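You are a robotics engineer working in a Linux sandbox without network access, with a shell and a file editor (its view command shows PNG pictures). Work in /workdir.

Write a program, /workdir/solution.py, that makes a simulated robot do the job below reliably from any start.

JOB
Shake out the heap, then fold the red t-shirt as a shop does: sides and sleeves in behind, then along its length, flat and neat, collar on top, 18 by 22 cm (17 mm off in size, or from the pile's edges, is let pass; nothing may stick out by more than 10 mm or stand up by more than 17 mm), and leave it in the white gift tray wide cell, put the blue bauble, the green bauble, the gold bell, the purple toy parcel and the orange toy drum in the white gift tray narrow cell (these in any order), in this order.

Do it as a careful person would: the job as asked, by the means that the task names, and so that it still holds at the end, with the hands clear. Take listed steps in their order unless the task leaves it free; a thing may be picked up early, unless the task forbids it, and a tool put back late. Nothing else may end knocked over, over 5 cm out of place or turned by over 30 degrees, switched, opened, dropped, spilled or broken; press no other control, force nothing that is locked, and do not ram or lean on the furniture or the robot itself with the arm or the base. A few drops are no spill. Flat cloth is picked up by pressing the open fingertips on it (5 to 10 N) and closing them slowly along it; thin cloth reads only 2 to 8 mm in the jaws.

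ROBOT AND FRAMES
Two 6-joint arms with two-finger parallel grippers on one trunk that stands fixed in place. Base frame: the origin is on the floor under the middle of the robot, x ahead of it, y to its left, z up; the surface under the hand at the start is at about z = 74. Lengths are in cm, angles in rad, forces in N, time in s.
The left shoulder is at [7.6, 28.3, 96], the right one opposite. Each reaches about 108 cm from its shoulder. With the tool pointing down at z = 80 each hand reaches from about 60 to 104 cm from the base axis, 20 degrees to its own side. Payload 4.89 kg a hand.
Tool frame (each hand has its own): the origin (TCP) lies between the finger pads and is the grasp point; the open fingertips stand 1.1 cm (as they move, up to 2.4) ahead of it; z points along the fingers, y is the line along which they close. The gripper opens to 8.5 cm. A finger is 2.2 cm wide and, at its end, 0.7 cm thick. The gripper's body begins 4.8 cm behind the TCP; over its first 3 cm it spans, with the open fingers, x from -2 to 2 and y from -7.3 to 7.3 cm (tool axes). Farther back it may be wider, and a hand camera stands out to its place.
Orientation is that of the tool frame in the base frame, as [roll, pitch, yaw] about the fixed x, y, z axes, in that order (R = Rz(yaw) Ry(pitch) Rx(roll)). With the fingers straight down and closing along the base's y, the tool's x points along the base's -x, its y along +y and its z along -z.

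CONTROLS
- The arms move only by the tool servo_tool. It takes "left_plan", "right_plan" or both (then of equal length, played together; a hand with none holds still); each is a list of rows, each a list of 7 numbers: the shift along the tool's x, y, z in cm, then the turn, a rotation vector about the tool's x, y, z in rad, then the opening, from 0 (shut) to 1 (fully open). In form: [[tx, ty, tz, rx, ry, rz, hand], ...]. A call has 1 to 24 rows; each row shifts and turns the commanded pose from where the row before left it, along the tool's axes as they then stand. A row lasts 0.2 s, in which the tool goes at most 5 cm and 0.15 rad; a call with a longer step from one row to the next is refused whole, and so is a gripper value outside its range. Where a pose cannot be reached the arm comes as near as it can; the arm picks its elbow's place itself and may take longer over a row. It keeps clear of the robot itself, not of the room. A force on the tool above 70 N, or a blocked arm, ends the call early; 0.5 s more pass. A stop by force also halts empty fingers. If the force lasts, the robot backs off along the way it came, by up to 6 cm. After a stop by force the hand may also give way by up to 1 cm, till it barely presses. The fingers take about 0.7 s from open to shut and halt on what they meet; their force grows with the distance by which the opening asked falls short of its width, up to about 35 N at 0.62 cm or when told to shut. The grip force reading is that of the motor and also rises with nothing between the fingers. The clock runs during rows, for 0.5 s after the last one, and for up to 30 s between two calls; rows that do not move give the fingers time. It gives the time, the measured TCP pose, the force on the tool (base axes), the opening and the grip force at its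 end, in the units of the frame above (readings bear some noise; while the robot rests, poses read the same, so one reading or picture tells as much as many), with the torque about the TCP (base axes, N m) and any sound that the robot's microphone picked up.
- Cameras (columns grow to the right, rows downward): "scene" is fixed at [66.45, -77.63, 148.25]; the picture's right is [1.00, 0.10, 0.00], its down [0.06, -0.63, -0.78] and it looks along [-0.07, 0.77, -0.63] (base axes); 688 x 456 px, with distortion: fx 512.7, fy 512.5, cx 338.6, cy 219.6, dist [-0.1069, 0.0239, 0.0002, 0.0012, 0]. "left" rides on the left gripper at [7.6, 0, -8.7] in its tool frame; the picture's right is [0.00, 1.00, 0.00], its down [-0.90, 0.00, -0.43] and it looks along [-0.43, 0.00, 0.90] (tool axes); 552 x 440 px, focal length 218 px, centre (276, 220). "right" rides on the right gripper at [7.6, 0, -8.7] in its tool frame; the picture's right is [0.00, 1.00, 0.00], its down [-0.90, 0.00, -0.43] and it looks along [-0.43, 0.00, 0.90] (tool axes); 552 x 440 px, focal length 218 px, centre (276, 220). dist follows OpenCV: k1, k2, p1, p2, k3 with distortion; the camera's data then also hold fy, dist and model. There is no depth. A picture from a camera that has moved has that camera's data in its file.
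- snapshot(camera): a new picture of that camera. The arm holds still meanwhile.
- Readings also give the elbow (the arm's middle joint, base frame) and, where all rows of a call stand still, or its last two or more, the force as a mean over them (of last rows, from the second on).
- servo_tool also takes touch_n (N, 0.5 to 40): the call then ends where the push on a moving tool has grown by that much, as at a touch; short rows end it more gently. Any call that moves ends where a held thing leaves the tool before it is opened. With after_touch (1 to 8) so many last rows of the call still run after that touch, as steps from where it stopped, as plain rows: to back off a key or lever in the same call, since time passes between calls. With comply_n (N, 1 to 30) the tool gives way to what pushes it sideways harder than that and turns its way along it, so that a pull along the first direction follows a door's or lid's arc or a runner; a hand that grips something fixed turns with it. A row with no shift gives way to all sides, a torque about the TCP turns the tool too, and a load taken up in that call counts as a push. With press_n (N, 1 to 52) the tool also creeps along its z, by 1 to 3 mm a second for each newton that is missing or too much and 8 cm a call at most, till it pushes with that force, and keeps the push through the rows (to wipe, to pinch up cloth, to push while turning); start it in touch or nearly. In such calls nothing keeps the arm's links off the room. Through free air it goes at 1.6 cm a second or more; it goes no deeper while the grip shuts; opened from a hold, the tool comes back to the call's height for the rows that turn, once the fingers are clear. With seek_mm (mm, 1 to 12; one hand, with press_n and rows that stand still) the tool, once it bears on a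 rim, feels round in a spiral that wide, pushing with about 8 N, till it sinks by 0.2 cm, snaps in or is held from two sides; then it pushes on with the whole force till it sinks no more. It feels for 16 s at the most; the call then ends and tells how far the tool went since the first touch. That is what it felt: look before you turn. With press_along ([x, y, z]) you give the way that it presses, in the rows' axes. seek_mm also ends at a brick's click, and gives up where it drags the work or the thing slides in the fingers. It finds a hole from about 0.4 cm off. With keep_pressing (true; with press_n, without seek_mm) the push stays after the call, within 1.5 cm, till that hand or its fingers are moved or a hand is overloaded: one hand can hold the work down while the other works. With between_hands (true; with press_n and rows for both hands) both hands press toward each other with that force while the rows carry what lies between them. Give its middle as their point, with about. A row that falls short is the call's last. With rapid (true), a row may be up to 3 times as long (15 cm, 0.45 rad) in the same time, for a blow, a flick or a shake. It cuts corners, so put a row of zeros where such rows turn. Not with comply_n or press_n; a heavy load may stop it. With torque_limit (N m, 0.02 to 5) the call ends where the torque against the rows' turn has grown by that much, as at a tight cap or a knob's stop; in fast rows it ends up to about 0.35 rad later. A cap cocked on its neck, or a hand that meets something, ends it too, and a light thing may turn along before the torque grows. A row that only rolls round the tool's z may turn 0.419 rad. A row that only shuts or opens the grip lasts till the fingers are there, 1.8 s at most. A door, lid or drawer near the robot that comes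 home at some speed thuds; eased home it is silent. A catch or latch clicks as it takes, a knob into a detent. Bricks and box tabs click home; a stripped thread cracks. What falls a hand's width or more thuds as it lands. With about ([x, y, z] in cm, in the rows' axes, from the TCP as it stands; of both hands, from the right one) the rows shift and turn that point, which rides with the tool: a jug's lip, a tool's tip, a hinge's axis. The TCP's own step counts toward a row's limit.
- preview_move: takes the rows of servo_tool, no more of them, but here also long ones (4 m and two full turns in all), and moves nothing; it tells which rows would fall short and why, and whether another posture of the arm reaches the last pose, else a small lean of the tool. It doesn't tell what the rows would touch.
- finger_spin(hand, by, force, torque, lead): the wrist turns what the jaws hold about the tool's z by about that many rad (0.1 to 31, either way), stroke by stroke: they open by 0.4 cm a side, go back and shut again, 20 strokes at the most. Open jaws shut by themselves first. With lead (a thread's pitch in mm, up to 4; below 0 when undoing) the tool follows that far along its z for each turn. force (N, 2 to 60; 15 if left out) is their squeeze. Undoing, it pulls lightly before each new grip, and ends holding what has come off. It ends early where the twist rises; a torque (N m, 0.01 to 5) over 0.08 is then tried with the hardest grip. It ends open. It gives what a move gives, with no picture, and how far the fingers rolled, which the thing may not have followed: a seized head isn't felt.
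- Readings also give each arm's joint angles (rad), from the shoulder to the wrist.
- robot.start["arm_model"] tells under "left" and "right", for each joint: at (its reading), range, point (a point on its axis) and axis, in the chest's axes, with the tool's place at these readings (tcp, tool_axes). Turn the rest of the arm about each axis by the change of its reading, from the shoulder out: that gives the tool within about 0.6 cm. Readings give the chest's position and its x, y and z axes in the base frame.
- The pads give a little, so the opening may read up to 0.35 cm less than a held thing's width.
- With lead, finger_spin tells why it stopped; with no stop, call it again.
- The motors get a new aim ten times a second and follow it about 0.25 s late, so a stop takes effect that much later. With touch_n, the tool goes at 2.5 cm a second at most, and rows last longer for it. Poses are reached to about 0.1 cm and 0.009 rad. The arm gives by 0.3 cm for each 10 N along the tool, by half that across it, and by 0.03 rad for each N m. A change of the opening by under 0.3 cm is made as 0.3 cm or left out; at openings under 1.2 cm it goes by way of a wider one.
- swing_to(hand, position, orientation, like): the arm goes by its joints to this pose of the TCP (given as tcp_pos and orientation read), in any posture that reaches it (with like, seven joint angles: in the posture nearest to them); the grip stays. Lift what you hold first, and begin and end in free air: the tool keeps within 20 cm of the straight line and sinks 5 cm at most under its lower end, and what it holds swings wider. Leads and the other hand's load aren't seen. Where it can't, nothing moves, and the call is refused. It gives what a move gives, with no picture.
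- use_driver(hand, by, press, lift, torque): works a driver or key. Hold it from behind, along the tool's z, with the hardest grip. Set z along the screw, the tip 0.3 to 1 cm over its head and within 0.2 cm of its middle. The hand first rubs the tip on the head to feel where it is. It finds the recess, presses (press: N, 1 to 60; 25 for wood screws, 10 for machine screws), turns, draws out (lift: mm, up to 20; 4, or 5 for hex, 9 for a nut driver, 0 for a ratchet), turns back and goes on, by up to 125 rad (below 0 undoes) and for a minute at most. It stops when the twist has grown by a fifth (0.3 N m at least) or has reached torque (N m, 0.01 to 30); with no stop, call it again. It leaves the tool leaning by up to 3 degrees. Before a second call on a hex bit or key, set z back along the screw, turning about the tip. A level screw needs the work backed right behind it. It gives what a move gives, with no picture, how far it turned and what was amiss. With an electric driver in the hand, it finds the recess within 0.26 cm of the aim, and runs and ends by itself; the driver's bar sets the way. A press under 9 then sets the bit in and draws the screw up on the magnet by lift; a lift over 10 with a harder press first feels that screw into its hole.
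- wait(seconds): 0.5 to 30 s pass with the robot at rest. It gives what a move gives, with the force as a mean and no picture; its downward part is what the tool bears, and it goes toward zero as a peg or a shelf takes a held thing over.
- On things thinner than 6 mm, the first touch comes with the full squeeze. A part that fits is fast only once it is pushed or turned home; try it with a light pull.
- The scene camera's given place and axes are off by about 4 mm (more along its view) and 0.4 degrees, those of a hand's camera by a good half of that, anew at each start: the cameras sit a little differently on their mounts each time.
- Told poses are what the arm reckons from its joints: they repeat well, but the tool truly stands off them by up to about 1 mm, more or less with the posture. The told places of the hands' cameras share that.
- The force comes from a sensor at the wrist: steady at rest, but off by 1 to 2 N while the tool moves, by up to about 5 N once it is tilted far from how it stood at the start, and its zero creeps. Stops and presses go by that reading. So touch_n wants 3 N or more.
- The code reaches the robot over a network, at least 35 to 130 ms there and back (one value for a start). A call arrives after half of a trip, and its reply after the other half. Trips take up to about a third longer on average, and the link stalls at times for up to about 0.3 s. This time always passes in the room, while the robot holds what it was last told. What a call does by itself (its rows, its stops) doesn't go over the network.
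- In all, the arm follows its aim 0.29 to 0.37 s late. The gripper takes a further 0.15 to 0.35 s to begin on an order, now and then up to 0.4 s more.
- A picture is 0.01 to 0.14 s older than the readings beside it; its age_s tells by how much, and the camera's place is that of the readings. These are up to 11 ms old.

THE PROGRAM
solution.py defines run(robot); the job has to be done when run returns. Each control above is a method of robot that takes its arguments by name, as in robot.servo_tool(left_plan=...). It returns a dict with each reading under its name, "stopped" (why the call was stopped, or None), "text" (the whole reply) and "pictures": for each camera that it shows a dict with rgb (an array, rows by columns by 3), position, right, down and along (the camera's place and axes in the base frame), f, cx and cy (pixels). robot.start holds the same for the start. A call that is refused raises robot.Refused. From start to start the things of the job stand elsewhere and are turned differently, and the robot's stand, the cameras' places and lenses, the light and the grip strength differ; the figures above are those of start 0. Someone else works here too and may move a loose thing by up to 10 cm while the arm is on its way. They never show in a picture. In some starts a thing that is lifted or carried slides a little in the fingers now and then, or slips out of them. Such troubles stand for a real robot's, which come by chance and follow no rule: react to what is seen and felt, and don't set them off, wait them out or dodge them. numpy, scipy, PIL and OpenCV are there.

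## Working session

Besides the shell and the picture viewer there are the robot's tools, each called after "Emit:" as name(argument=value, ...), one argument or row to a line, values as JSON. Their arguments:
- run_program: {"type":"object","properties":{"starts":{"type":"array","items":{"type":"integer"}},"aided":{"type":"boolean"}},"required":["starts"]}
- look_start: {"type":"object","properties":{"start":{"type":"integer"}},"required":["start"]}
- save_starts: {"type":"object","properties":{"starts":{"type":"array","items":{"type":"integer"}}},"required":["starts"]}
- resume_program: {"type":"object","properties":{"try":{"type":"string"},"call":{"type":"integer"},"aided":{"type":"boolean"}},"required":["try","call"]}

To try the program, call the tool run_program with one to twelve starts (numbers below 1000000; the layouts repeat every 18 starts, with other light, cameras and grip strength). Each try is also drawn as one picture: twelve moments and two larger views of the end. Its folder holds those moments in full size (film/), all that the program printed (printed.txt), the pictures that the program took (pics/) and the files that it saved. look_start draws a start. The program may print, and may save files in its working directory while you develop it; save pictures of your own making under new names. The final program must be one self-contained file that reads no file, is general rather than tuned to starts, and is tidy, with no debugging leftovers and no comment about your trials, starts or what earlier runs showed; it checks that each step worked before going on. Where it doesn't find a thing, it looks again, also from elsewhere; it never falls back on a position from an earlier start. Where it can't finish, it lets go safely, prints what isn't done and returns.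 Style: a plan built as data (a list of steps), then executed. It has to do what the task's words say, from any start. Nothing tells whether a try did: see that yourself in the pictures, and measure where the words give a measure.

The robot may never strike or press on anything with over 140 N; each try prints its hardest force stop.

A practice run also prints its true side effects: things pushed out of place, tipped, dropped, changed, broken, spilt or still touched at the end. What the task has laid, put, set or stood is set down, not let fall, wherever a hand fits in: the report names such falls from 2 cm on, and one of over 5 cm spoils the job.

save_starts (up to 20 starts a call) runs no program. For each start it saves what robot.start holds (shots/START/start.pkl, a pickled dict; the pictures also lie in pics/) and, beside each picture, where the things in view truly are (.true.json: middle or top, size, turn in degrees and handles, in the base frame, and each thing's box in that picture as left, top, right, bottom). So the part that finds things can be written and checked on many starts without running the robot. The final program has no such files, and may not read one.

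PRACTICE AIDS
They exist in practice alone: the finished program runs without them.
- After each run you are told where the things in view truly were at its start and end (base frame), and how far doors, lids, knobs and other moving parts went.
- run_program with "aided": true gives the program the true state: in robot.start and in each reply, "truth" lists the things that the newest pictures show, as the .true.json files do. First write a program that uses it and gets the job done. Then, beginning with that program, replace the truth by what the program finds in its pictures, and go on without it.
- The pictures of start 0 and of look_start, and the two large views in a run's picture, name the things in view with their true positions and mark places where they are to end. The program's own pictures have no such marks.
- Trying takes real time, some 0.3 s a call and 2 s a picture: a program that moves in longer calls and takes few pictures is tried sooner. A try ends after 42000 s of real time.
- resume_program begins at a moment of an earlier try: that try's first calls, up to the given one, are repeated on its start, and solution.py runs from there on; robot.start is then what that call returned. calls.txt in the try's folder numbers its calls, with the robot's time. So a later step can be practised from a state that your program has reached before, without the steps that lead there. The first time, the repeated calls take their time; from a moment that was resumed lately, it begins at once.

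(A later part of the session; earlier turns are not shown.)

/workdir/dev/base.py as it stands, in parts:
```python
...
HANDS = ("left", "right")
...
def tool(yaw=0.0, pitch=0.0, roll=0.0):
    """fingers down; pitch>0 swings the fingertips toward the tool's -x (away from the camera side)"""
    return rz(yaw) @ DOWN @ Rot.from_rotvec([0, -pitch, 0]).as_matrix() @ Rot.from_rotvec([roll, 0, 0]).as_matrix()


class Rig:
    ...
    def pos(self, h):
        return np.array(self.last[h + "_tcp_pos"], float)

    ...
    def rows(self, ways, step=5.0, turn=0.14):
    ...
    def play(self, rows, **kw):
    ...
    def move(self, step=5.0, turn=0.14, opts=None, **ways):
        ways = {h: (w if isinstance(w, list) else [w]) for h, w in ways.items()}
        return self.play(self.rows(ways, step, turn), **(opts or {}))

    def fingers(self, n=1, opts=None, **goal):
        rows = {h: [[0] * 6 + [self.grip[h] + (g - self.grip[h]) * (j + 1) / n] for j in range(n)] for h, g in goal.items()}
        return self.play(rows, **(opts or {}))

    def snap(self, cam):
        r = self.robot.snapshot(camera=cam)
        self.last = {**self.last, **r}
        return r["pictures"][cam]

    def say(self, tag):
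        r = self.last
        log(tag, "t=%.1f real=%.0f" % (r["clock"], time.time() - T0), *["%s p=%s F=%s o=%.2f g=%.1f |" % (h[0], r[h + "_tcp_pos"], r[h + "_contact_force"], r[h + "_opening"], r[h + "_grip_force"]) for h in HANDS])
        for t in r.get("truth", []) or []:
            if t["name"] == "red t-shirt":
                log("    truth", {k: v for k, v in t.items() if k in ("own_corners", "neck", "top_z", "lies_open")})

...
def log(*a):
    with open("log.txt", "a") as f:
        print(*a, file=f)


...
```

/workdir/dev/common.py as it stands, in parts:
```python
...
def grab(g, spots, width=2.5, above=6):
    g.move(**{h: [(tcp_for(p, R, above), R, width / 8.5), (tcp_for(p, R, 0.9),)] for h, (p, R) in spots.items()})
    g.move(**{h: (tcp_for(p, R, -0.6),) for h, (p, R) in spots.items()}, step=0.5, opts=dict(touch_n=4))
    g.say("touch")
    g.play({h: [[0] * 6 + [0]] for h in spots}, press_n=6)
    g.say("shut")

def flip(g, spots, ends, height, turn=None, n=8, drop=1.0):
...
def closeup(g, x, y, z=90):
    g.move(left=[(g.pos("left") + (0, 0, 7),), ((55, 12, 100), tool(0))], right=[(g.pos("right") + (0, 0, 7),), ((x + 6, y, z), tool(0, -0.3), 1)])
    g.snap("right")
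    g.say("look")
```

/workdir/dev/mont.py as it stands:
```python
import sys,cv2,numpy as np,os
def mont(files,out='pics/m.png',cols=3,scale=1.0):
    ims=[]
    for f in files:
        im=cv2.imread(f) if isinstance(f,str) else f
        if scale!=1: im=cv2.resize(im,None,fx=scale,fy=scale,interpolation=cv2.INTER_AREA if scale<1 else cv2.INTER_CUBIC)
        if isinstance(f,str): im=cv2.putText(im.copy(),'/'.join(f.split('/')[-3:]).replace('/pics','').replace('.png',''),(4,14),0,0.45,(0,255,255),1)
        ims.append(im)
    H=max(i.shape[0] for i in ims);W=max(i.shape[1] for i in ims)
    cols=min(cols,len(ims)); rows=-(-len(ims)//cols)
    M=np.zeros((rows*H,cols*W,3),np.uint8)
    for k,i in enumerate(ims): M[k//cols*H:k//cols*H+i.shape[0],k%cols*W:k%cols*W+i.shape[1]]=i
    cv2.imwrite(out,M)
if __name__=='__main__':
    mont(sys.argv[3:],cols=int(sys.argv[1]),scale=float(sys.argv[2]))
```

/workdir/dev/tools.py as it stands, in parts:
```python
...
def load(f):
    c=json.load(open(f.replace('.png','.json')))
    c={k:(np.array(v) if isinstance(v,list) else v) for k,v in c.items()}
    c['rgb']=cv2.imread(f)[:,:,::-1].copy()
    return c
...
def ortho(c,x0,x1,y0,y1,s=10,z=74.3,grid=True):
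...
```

View /workdir/pics/m.png

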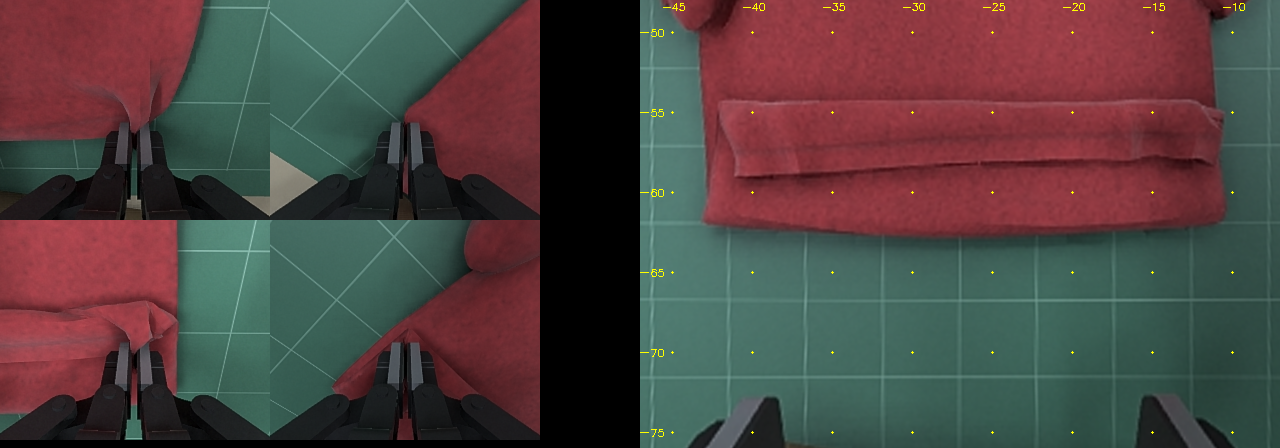

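```bash
cd /workdir; cat > dev/e10.py <<'EOF'
def run(robot):
    g = Rig(robot)
    R = tool(0, -0.6)
    spots = {"left": ((73.9, -15), R), "right": ((72.8, -39), R)}
    g.move(left=((72, -13, 85), R), right=((72, -39, 85), R))
    grab(g, spots)
    g.snap("left"); g.snap("right")
    flip(g, spots, {h: np.array(p) - (15, 0) for h, (p, R) in spots.items()}, dict(left=6.5, right=6.5), turn=(0, -1.25, 0), drop=1.5)
    g.snap("left"); g.snap("right")
    g.fingers(left=0.4, right=0.4)
    g.move(**{h: (g.pos(h) + (-4, 0, 1),) for h in HANDS})
    closeup(g, 62, -27, 95)
EOF
cat dev/base.py dev/common.py dev/e10.py > solution.py
cat > dev/see5.py <<'EOF'
from tools import *
ims2=[]
for d in sys.argv[1:]:
    d=glob.glob('../runs/%s*'%d)[0]
    print(''.join(l[:150]+'\n' for l in open(d+'/log.txt').read().splitlines() if l[:4] in('shut','over')))
    f=sorted(glob.glob(d+'/pics/*.png'))[-5:]
    ims=[cv2.imread(k)[120:340,140:410] for k in f[:4]]
    a=np.vstack([np.hstack(ims[:2]),np.hstack(ims[2:])])
    ims2+=[a,ortho(load(f[4]),48,76,-47,-7,16,z=75)]
mont(ims2,out='../pics/m.png',cols=2)
EOF
```

```text
(no output)
```

Emit:
resume_program(
  try="006_start0",
  call=32,
  aided=true,
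)

```text
start 0: the program ran to its end; ended at 78 s after 14 calls; force stops 0; side effects: none; picture: runs/011_start0/film.png
truly, at the start (base frame, cm): white gift tray wide cell top [56.0, 23.6, 74.4], turned -90.0 degrees; red t-shirt middle [50.0, -19.2, 77.6], its own corners (two of the hem, then the upper outer ends) [[43.8, -19.6, 74.1], [49.0, -19.1, 74.1], [53.7, -28.8, 74.1], [45.5, -12.3, 74.1]], the middle of its top edge [56.6, -20.7, 75.0], 18% lying open; blue bauble middle [37.0, 11.4, 76.5], turned -86.0 degrees; white gift tray narrow cell top [56.0, 8.6, 74.4], turned -90.0 degrees; green bauble middle [37.4, 5.4, 76.5], turned -86.0 degrees; gold bell middle [36.7, 17.4, 75.9], turned -86.0 degrees; purple toy parcel middle [36.3, 23.4, 75.8], turned -80.0 degrees; orange toy drum middle [35.9, 29.4, 75.7], turned -86.0 degrees; white gift tray middle [56.0, 20.5, 76.0], turned -90.0 degrees; trimmings card middle [36.7, 17.4, 74.4], turned -86.0 degrees; checked tea towel middle [89.7, 12.1, 76.9], its own corners [[81.0, 22.6, 76.1], [88.7, 21.5, 74.1], [95.7, 1.6, 74.2], [83.9, 17.1, 80.3]], 16% lying open
truly, at the end (base frame, cm): red t-shirt middle [52.5, -26.9, 74.6], its own corners (two of the hem, then the upper outer ends) [[74.2, -11.5, 74.3], [73.1, -42.3, 74.2], [46.2, -45.6, 74.8], [44.1, -11.3, 74.1]], the middle of its top edge [33.1, -27.6, 74.3], 88% lying open; blue bauble middle [37.0, 11.4, 76.5], turned -86.0 degrees; white gift tray narrow cell top [56.0, 8.6, 74.4], turned -90.0 degrees; green bauble middle [37.4, 5.4, 76.5], turned -86.0 degrees; gold bell middle [36.7, 17.4, 75.9], turned -86.0 degrees; white gift tray middle [56.0, 20.5, 76.0], turned -90.0 degrees; shirt carton middle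 [86.9, -27.2, 76.5], turned -101.0 degrees; trimmings card middle [36.7, 17.4, 74.4], turned -86.0 degrees; checked tea towel middle [89.7, 12.1, 76.9], its own corners [[81.0, 22.6, 76.1], [88.7, 21.5, 74.1], [95.7, 1.6, 74.2], [83.9, 17.1, 80.3]], 16% lying open
```

```bash
cd /workdir; cat > dev/e11.py <<'EOF'
def run(robot):
    g = Rig(robot)
    spots = {"left": ((73.7, -15), tool(-np.pi / 2)), "right": ((72.9, -39), tool(np.pi / 2))}
    g.move(left=((72, -13, 85), spots["left"][1]), right=((72, -39, 85), spots["right"][1]))
    grab(g, spots, width=2.5)
    g.snap("left"); g.snap("right")
    flip(g, spots, {h: np.array(p) - (13.5, 0) for h, (p, R) in spots.items()}, dict(left=6, right=6), drop=2.5)
    g.snap("left"); g.snap("right")
    g.fingers(left=0.7, right=0.7)
    closeup(g, 62, -27, 95)
EOF
cat dev/base.py dev/common.py dev/e11.py > solution.py
```

```text
(no output)
```

Emit:
resume_program(
  try="006_start0",
  call=32,
  aided=true,
)

```text
start 0: the program ran to its end; ended at 85 s after 12 calls; force stops 0; side effects: none; picture: runs/012_start0/film.png
truly, at the start (base frame, cm): white gift tray wide cell top [56.0, 23.6, 74.4], turned -90.0 degrees; red t-shirt middle [50.0, -19.2, 77.6], its own corners (two of the hem, then the upper outer ends) [[43.8, -19.6, 74.1], [49.0, -19.1, 74.1], [53.7, -28.8, 74.1], [45.5, -12.3, 74.1]], the middle of its top edge [56.6, -20.7, 75.0], 18% lying open; blue bauble middle [37.0, 11.4, 76.5], turned -86.0 degrees; white gift tray narrow cell top [56.0, 8.6, 74.4], turned -90.0 degrees; green bauble middle [37.4, 5.4, 76.5], turned -86.0 degrees; gold bell middle [36.7, 17.4, 75.9], turned -86.0 degrees; purple toy parcel middle [36.3, 23.4, 75.8], turned -80.0 degrees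; orange toy drum middle [35.9, 29.4, 75.7], turned -86.0 degrees; white gift tray middle [56.0, 20.5, 76.0], turned -90.0 degrees; trimmings card middle [36.7, 17.4, 74.4], turned -86.0 degrees; checked tea towel middle [89.7, 12.1, 76.9], its own corners [[81.0, 22.6, 76.1], [88.7, 21.5, 74.1], [95.7, 1.6, 74.2], [83.9, 17.1, 80.3]], 16% lying open
truly, at the end (base frame, cm): red t-shirt middle [52.5, -26.9, 74.5], its own corners (two of the hem, then the upper outer ends) [[74.2, -10.4, 74.2], [73.1, -42.3, 74.2], [46.2, -45.6, 74.8], [44.1, -11.3, 74.1]], the middle of its top edge [33.1, -27.6, 74.3], 89% lying open; blue bauble middle [37.0, 11.4, 76.5], turned -86.0 degrees; white gift tray narrow cell top [56.0, 8.6, 74.4], turned -90.0 degrees; green bauble middle [37.4, 5.4, 76.5], turned -86.0 degrees; gold bell middle [36.7, 17.4, 75.9], turned -86.0 degrees; white gift tray middle [56.0, 20.5, 76.0], turned -90.0 degrees; shirt carton middle [86.1, -27.0, 76.5], turned -99.0 degrees; trimmings card middle [36.7, 17.4, 74.4], turned -86.0 degrees; checked tea towel middle [89.7, 12.1, 76.9], its own corners [[81.0, 22.6, 76.1], [88.7, 21.5, 74.1], [95.7, 1.6, 74.2], [83.9, 17.1, 80.3]], 16% lying open
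```

```bash
cd /workdir/dev; ls ../runs | tail -3; python3 see5.py $(ls ../runs | tail -2 | cut -c1-3)
```

```text
010_start0
011_start0
012_start0
shut t=70.7 real=6 l p=[69.43, -8.33, 87.22] F=[1.2, -1.2, 0.1] o=0.00 g=25.3 | r p=[72.1, -38.26, 83.9] F=[1.5, 0.5, -0.5] o=0.00 g=25.4 |
over t=71.8 real=8 l p=[69.6, -8.81, 86.53] F=[0.7, -0.6, -0.6] o=0.00 g=25.0 | r p=[72.1, -38.45, 82.78] F=[0.9, -0.2, -0.9] o=0.00 g=25.3 |

shut t=76.0 real=73 l p=[73.72, -15.14, 76.74] F=[-1.3, 0.6, 5.3] o=0.00 g=25.7 | r p=[73.59, -38.96, 79.35] F=[-1.4, 0.6, 5.4] o=2.37 g=23.7 |
over t=79.3 real=85 l p=[60.19, -14.93, 78.65] F=[0.6, -0.6, 0.4] o=0.00 g=26.0 | r p=[59.37, -38.97, 78.82] F=[0.2, 0.2, 0.0] o=0.00 g=27.9 |
```

View /workdir/pics/m.png

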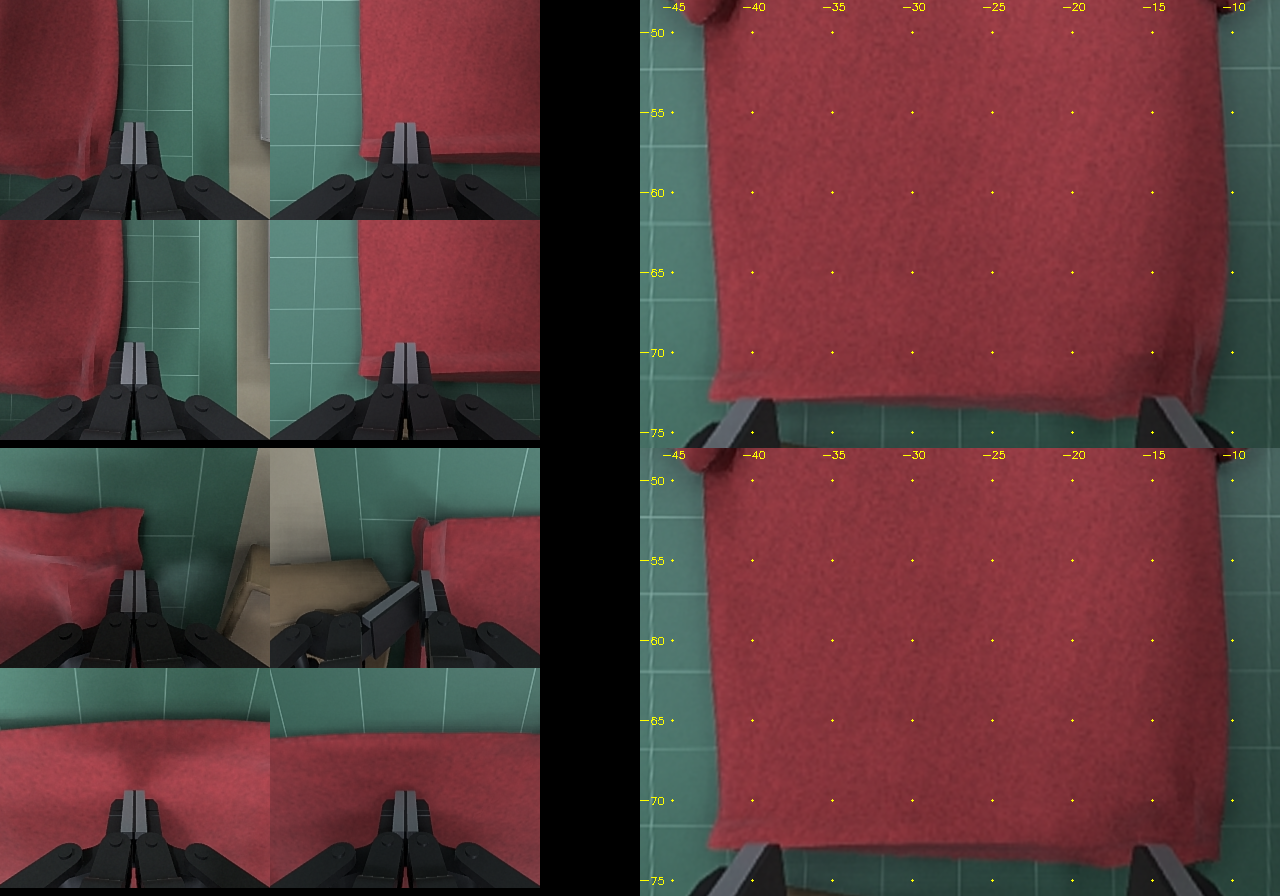

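```bash
cd /workdir; python3 - <<'EOF'
s=open('dev/base.py').read()
s=s.replace('''        return self.play(self.rows(ways, step, turn), **(opts or {}))
''','''        self.play(self.rows(ways, step, turn), **(opts or {}))
        for h, w in ways.items():
            if not opts and w[-1][0] is not None and np.linalg.norm(self.pos(h) - w[-1][0]) > 1.0:
                log(self.last["text"])
                raise RuntimeError("short %s %s %s" % (h, self.pos(h), w[-1][0]))
        return self.last
''')
open('dev/base.py','w').write(s)
EOF
cat > dev/e10.py <<'EOF'
def run(robot):
    g = Rig(robot)
    R = tool(0, -0.5)
    spots = {"left": ((64.0, -14.3), R), "right": ((63.1, -40), R)}
    g.move(left=((62, -13, 85), R), right=((62, -39, 85), R))
    grab(g, spots)
    g.snap("left"); g.snap("right")
    flip(g, spots, {h: np.array(p) - (15, 0) for h, (p, R) in spots.items()}, dict(left=6.5, right=6.5), turn=(0, -1.15, 0), drop=1.5)
    g.snap("left"); g.snap("right")
    g.fingers(left=0.4, right=0.4)
    g.move(**{h: (g.pos(h) + (-3, 0, 1.5),) for h in HANDS})
    closeup(g, 52, -27, 95)
EOF
cat dev/base.py dev/common.py dev/e10.py > solution.py; sed -i 's/48,76,-47,-7/38,66,-47,-7/' dev/see5.py
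```

```text
(no output)
```

Emit:
resume_program(
  try="005_start0",
  call=20,
  aided=true,
)

```text
start 0: the program crashed; ended at 55 s after 11 calls; force stops 0; side effects: none; picture: runs/013_start0/film.png
truly, at the start (base frame, cm): white gift tray wide cell top [56.0, 23.6, 74.4], turned -90.0 degrees; red t-shirt middle [50.0, -19.2, 77.6], its own corners (two of the hem, then the upper outer ends) [[43.8, -19.6, 74.1], [49.0, -19.1, 74.1], [53.7, -28.8, 74.1], [45.5, -12.3, 74.1]], the middle of its top edge [56.6, -20.7, 75.0], 18% lying open; blue bauble middle [37.0, 11.4, 76.5], turned -86.0 degrees; white gift tray narrow cell top [56.0, 8.6, 74.4], turned -90.0 degrees; green bauble middle [37.4, 5.4, 76.5], turned -86.0 degrees; gold bell middle [36.7, 17.4, 75.9], turned -86.0 degrees; purple toy parcel middle [36.3, 23.4, 75.8], turned -80.0 degrees; orange toy drum middle [35.9, 29.4, 75.7], turned -86.0 degrees; white gift tray middle [56.0, 20.5, 76.0], turned -90.0 degrees; trimmings card middle [36.7, 17.4, 74.4], turned -86.0 degrees; checked tea towel middle [89.7, 12.1, 76.9], its own corners [[81.0, 22.6, 76.1], [88.7, 21.5, 74.1], [95.7, 1.6, 74.2], [83.9, 17.1, 80.3]], 16% lying open
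truly, at the end (base frame, cm): white gift tray wide cell top [56.0, 23.6, 74.4], turned -90.0 degrees; red t-shirt middle [43.4, -26.1, 74.9], its own corners (two of the hem, then the upper outer ends) [[51.6, -15.6, 76.9], [51.6, -39.4, 76.6], [39.5, -47.7, 75.3], [38.4, -3.8, 74.8]], the middle of its top edge [43.4, -25.9, 74.6], 55% lying open; blue bauble middle [37.0, 11.4, 76.5], turned -86.0 degrees; white gift tray narrow cell top [56.0, 8.6, 74.4], turned -90.0 degrees; green bauble middle [37.4, 5.4, 76.5], turned -86.0 degrees; gold bell middle [36.7, 17.4, 75.9], turned -86.0 degrees; purple toy parcel middle [36.3, 23.4, 75.8], turned -80.0 degrees; orange toy drum middle [35.9, 29.4, 75.7], turned -86.0 degrees; green gift tray middle [55.5, -72.0, 75.6], turned -90.0 degrees; trimmings card middle [36.7, 17.4, 74.4], turned -86.0 degrees; white gift tray middle [56.0, 20.5, 76.0], turned -90.0 degrees; shirt carton middle [86.9, -27.2, 76.5], turned -101.0 degrees
Traceback (most recent call last):
  File "solution.py", line 208, in run
    g.move(**{h: (g.pos(h) + (-3, 0, 1.5),) for h in HANDS})
    ~~~~~~^^^^^^^^^^^^^^^^^^^^^^^^^^^^^^^^^^^^^^^^^^^^^^^^^^
  File "solution.py", line 76, in move
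    raise RuntimeError("short %s %s %s" % (h, self.pos(h), w[-1][0]))
RuntimeError: short right [ 46.74 -39.9   78.33] [ 44.47 -39.94  79.46]
```

```bash
cd /workdir; cat > dev/e11.py <<'EOF'
def run(robot):
    g = Rig(robot)
    spots = {"left": ((63.3, -13.3), tool(-np.pi / 2)), "right": ((62.3, -41.3), tool(np.pi / 2))}
    g.move(left=((62, -13, 85), spots["left"][1]), right=((62, -39, 85), spots["right"][1]))
    grab(g, spots, width=2.2)
    g.snap("left"); g.snap("right")
    flip(g, spots, {h: np.array(p) - (13.5, 0) for h, (p, R) in spots.items()}, dict(left=6, right=6), drop=2.5)
    g.snap("left"); g.snap("right")
    g.fingers(left=0.7, right=0.7)
    closeup(g, 52, -27, 95)
EOF
cat dev/base.py dev/common.py dev/e11.py > solution.py
```

```text
(no output)
```

Emit:
resume_program(
  try="005_start0",
  call=20,
  aided=true,
)

```text
start 0: the program ran to its end; ended at 54 s after 12 calls; force stops 0; side effects: none; picture: runs/014_start0/film.png
truly, at the start (base frame, cm): white gift tray wide cell top [56.0, 23.6, 74.4], turned -90.0 degrees; red t-shirt middle [50.0, -19.2, 77.6], its own corners (two of the hem, then the upper outer ends) [[43.8, -19.6, 74.1], [49.0, -19.1, 74.1], [53.7, -28.8, 74.1], [45.5, -12.3, 74.1]], the middle of its top edge [56.6, -20.7, 75.0], 18% lying open; blue bauble middle [37.0, 11.4, 76.5], turned -86.0 degrees; white gift tray narrow cell top [56.0, 8.6, 74.4], turned -90.0 degrees; green bauble middle [37.4, 5.4, 76.5], turned -86.0 degrees; gold bell middle [36.7, 17.4, 75.9], turned -86.0 degrees; purple toy parcel middle [36.3, 23.4, 75.8], turned -80.0 degrees; orange toy drum middle [35.9, 29.4, 75.7], turned -86.0 degrees; white gift tray middle [56.0, 20.5, 76.0], turned -90.0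 degrees; trimmings card middle [36.7, 17.4, 74.4], turned -86.0 degrees; checked tea towel middle [89.7, 12.1, 76.9], its own corners [[81.0, 22.6, 76.1], [88.7, 21.5, 74.1], [95.7, 1.6, 74.2], [83.9, 17.1, 80.3]], 16% lying open
truly, at the end (base frame, cm): red t-shirt middle [43.3, -26.2, 74.9], its own corners (two of the hem, then the upper outer ends) [[50.9, -11.2, 76.3], [49.9, -42.8, 76.1], [39.9, -47.8, 75.3], [38.7, -3.8, 74.8]], the middle of its top edge [43.9, -26.0, 74.6], 49% lying open; white gift tray narrow cell top [56.0, 8.6, 74.4], turned -90.0 degrees; green bauble middle [37.4, 5.4, 76.5], turned -86.0 degrees; white gift tray middle [56.0, 20.5, 76.0], turned -90.0 degrees; trimmings card middle [36.7, 17.4, 74.4], turned -86.0 degrees; shirt carton middle [86.9, -27.2, 76.5], turned -101.0 degrees; checked tea towel middle [89.7, 12.1, 76.9], its own corners [[81.0, 22.6, 76.1], [88.7, 21.5, 74.1], [95.7, 1.6, 74.2], [83.9, 17.1, 80.3]], 16% lying open; short yellow candle middle [36.0, -59.5, 75.8], turned -90.0 degrees
```

```bash
cd /workdir/dev; ls ../runs | tail -3; python3 see5.py $(ls ../runs | tail -2 | cut -c1-3)
```

```text
012_start0
013_start0
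014_start0
shut t=48.6 real=104 l p=[64.08, -14.3, 76.94] F=[0.1, -0.2, 6.4] o=0.32 g=4.7 | r p=[63.1, -39.93, 76.79] F=[1.9, 0.3, 6.9] o=0.29 g=9.2 |
over t=52.6 real=164 l p=[48.35, -14.36, 77.87] F=[0.7, -1.7, 0.5] o=0.19 g=34.9 | r p=[47.46, -39.95, 77.97] F=[-0.6, 0.7, 0.5] o=0.24 g=7.5 |

shut t=46.1 real=68 l p=[63.24, -13.33, 76.69] F=[-1.2, -1.3, 5.7] o=0.24 g=34.7 | r p=[62.33, -41.24, 76.6] F=[-0.3, 0.4, 6.8] o=0.24 g=34.7 |
over t=48.5 real=117 l p=[49.89, -13.25, 78.62] F=[0.6, -1.0, -0.3] o=0.24 g=34.7 | r p=[48.76, -41.28, 78.71] F=[0.5, -0.2, 0.0] o=0.24 g=34.9 |
```

View /workdir/pics/m.png

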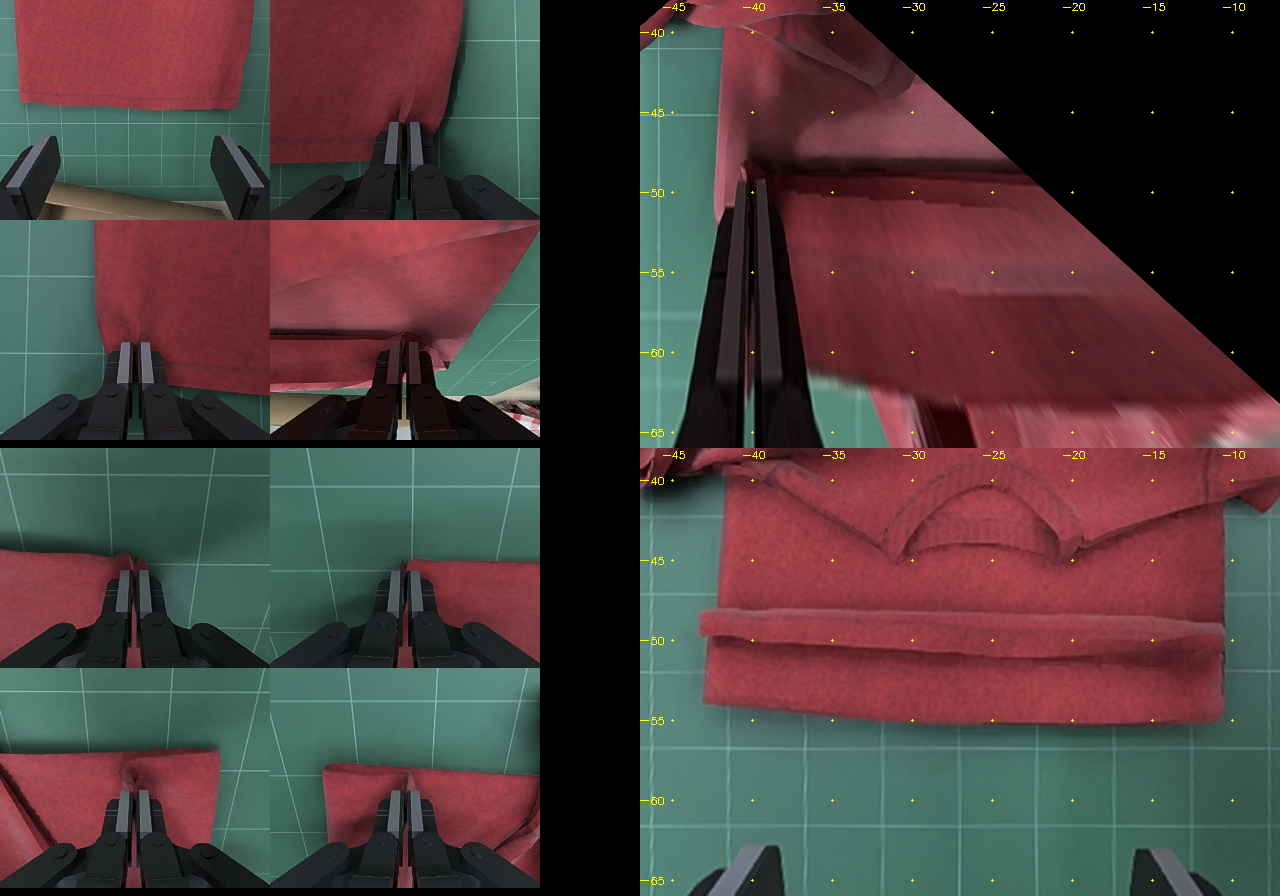

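```bash
cd /workdir; tail -12 runs/014_start0/calls.txt | tr '\n' ';'; cat > dev/e12.py <<'EOF'
def run(robot):
    g = Rig(robot)
    g.grip = dict(left=0, right=0)
    g.fingers(left=0.35, right=0.35)
    g.snap("left"); g.snap("right")
    g.move(step=1.5, **{h: [((g.pos(h)[0], g.pos(h)[1], 77.3),), ((g.pos(h)[0] - 6, g.pos(h)[1], 77.3),)] for h in HANDS})
    g.say("over")
    g.snap("left"); g.snap("right")
    closeup(g, 52, -27, 95)
EOF
cat dev/base.py dev/common.py dev/e12.py > solution.py
```

```text
21 40.4 s servo_tool;22 42.4 s servo_tool;23 43.8 s servo_tool;24 46.1 s servo_tool;25 46.1 s snapshot;26 46.2 s snapshot;27 48.5 s servo_tool;28 48.5 s snapshot;29 48.6 s snapshot;30 50.3 s servo_tool;31 53.8 s servo_tool;32 53.8 s snapshot;
```

Emit:
resume_program(
  try="014_start0",
  call=29,
  aided=true,
)

```text
start 0: the program ran to its end; ended at 56 s after 8 calls; force stops 0; side effects: none; picture: runs/015_start0/film.png
truly, at the start (base frame, cm): white gift tray wide cell top [56.0, 23.6, 74.4], turned -90.0 degrees; red t-shirt middle [50.0, -19.2, 77.6], its own corners (two of the hem, then the upper outer ends) [[43.8, -19.6, 74.1], [49.0, -19.1, 74.1], [53.7, -28.8, 74.1], [45.5, -12.3, 74.1]], the middle of its top edge [56.6, -20.7, 75.0], 18% lying open; blue bauble middle [37.0, 11.4, 76.5], turned -86.0 degrees; white gift tray narrow cell top [56.0, 8.6, 74.4], turned -90.0 degrees; green bauble middle [37.4, 5.4, 76.5], turned -86.0 degrees; gold bell middle [36.7, 17.4, 75.9], turned -86.0 degrees; purple toy parcel middle [36.3, 23.4, 75.8], turned -80.0 degrees; orange toy drum middle [35.9, 29.4, 75.7], turned -86.0 degrees; white gift tray middle [56.0, 20.5, 76.0], turned -90.0 degrees; trimmings card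 middle [36.7, 17.4, 74.4], turned -86.0 degrees; checked tea towel middle [89.7, 12.1, 76.9], its own corners [[81.0, 22.6, 76.1], [88.7, 21.5, 74.1], [95.7, 1.6, 74.2], [83.9, 17.1, 80.3]], 16% lying open
truly, at the end (base frame, cm): red t-shirt middle [43.0, -26.2, 74.8], its own corners (two of the hem, then the upper outer ends) [[44.5, -11.8, 75.6], [45.1, -42.1, 75.9], [39.9, -47.8, 75.3], [38.7, -4.0, 74.8]], the middle of its top edge [43.8, -26.0, 74.6], 48% lying open; white gift tray narrow cell top [56.0, 8.6, 74.4], turned -90.0 degrees; green bauble middle [37.4, 5.4, 76.5], turned -86.0 degrees; white gift tray middle [56.0, 20.5, 76.0], turned -90.0 degrees; trimmings card middle [36.7, 17.4, 74.4], turned -86.0 degrees; shirt carton middle [86.9, -27.2, 76.5], turned -101.0 degrees; checked tea towel middle [89.7, 12.1, 76.9], its own corners [[81.0, 22.6, 76.1], [88.7, 21.5, 74.1], [95.7, 1.6, 74.2], [83.9, 17.1, 80.3]], 16% lying open; short yellow candle middle [36.0, -59.5, 75.8], turned -90.0 degrees
```

```bash
cd /workdir/dev; python3 see5.py $(ls ../runs | tail -1 | cut -c1-3)
```

```text
over t=52.0 real=94 l p=[43.88, -13.23, 77.28] F=[0.5, -0.2, 0.0] o=3.04 g=0.3 | r p=[42.81, -41.23, 77.33] F=[0.7, 0.0, 0.1] o=2.96 g=0.2 |
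```

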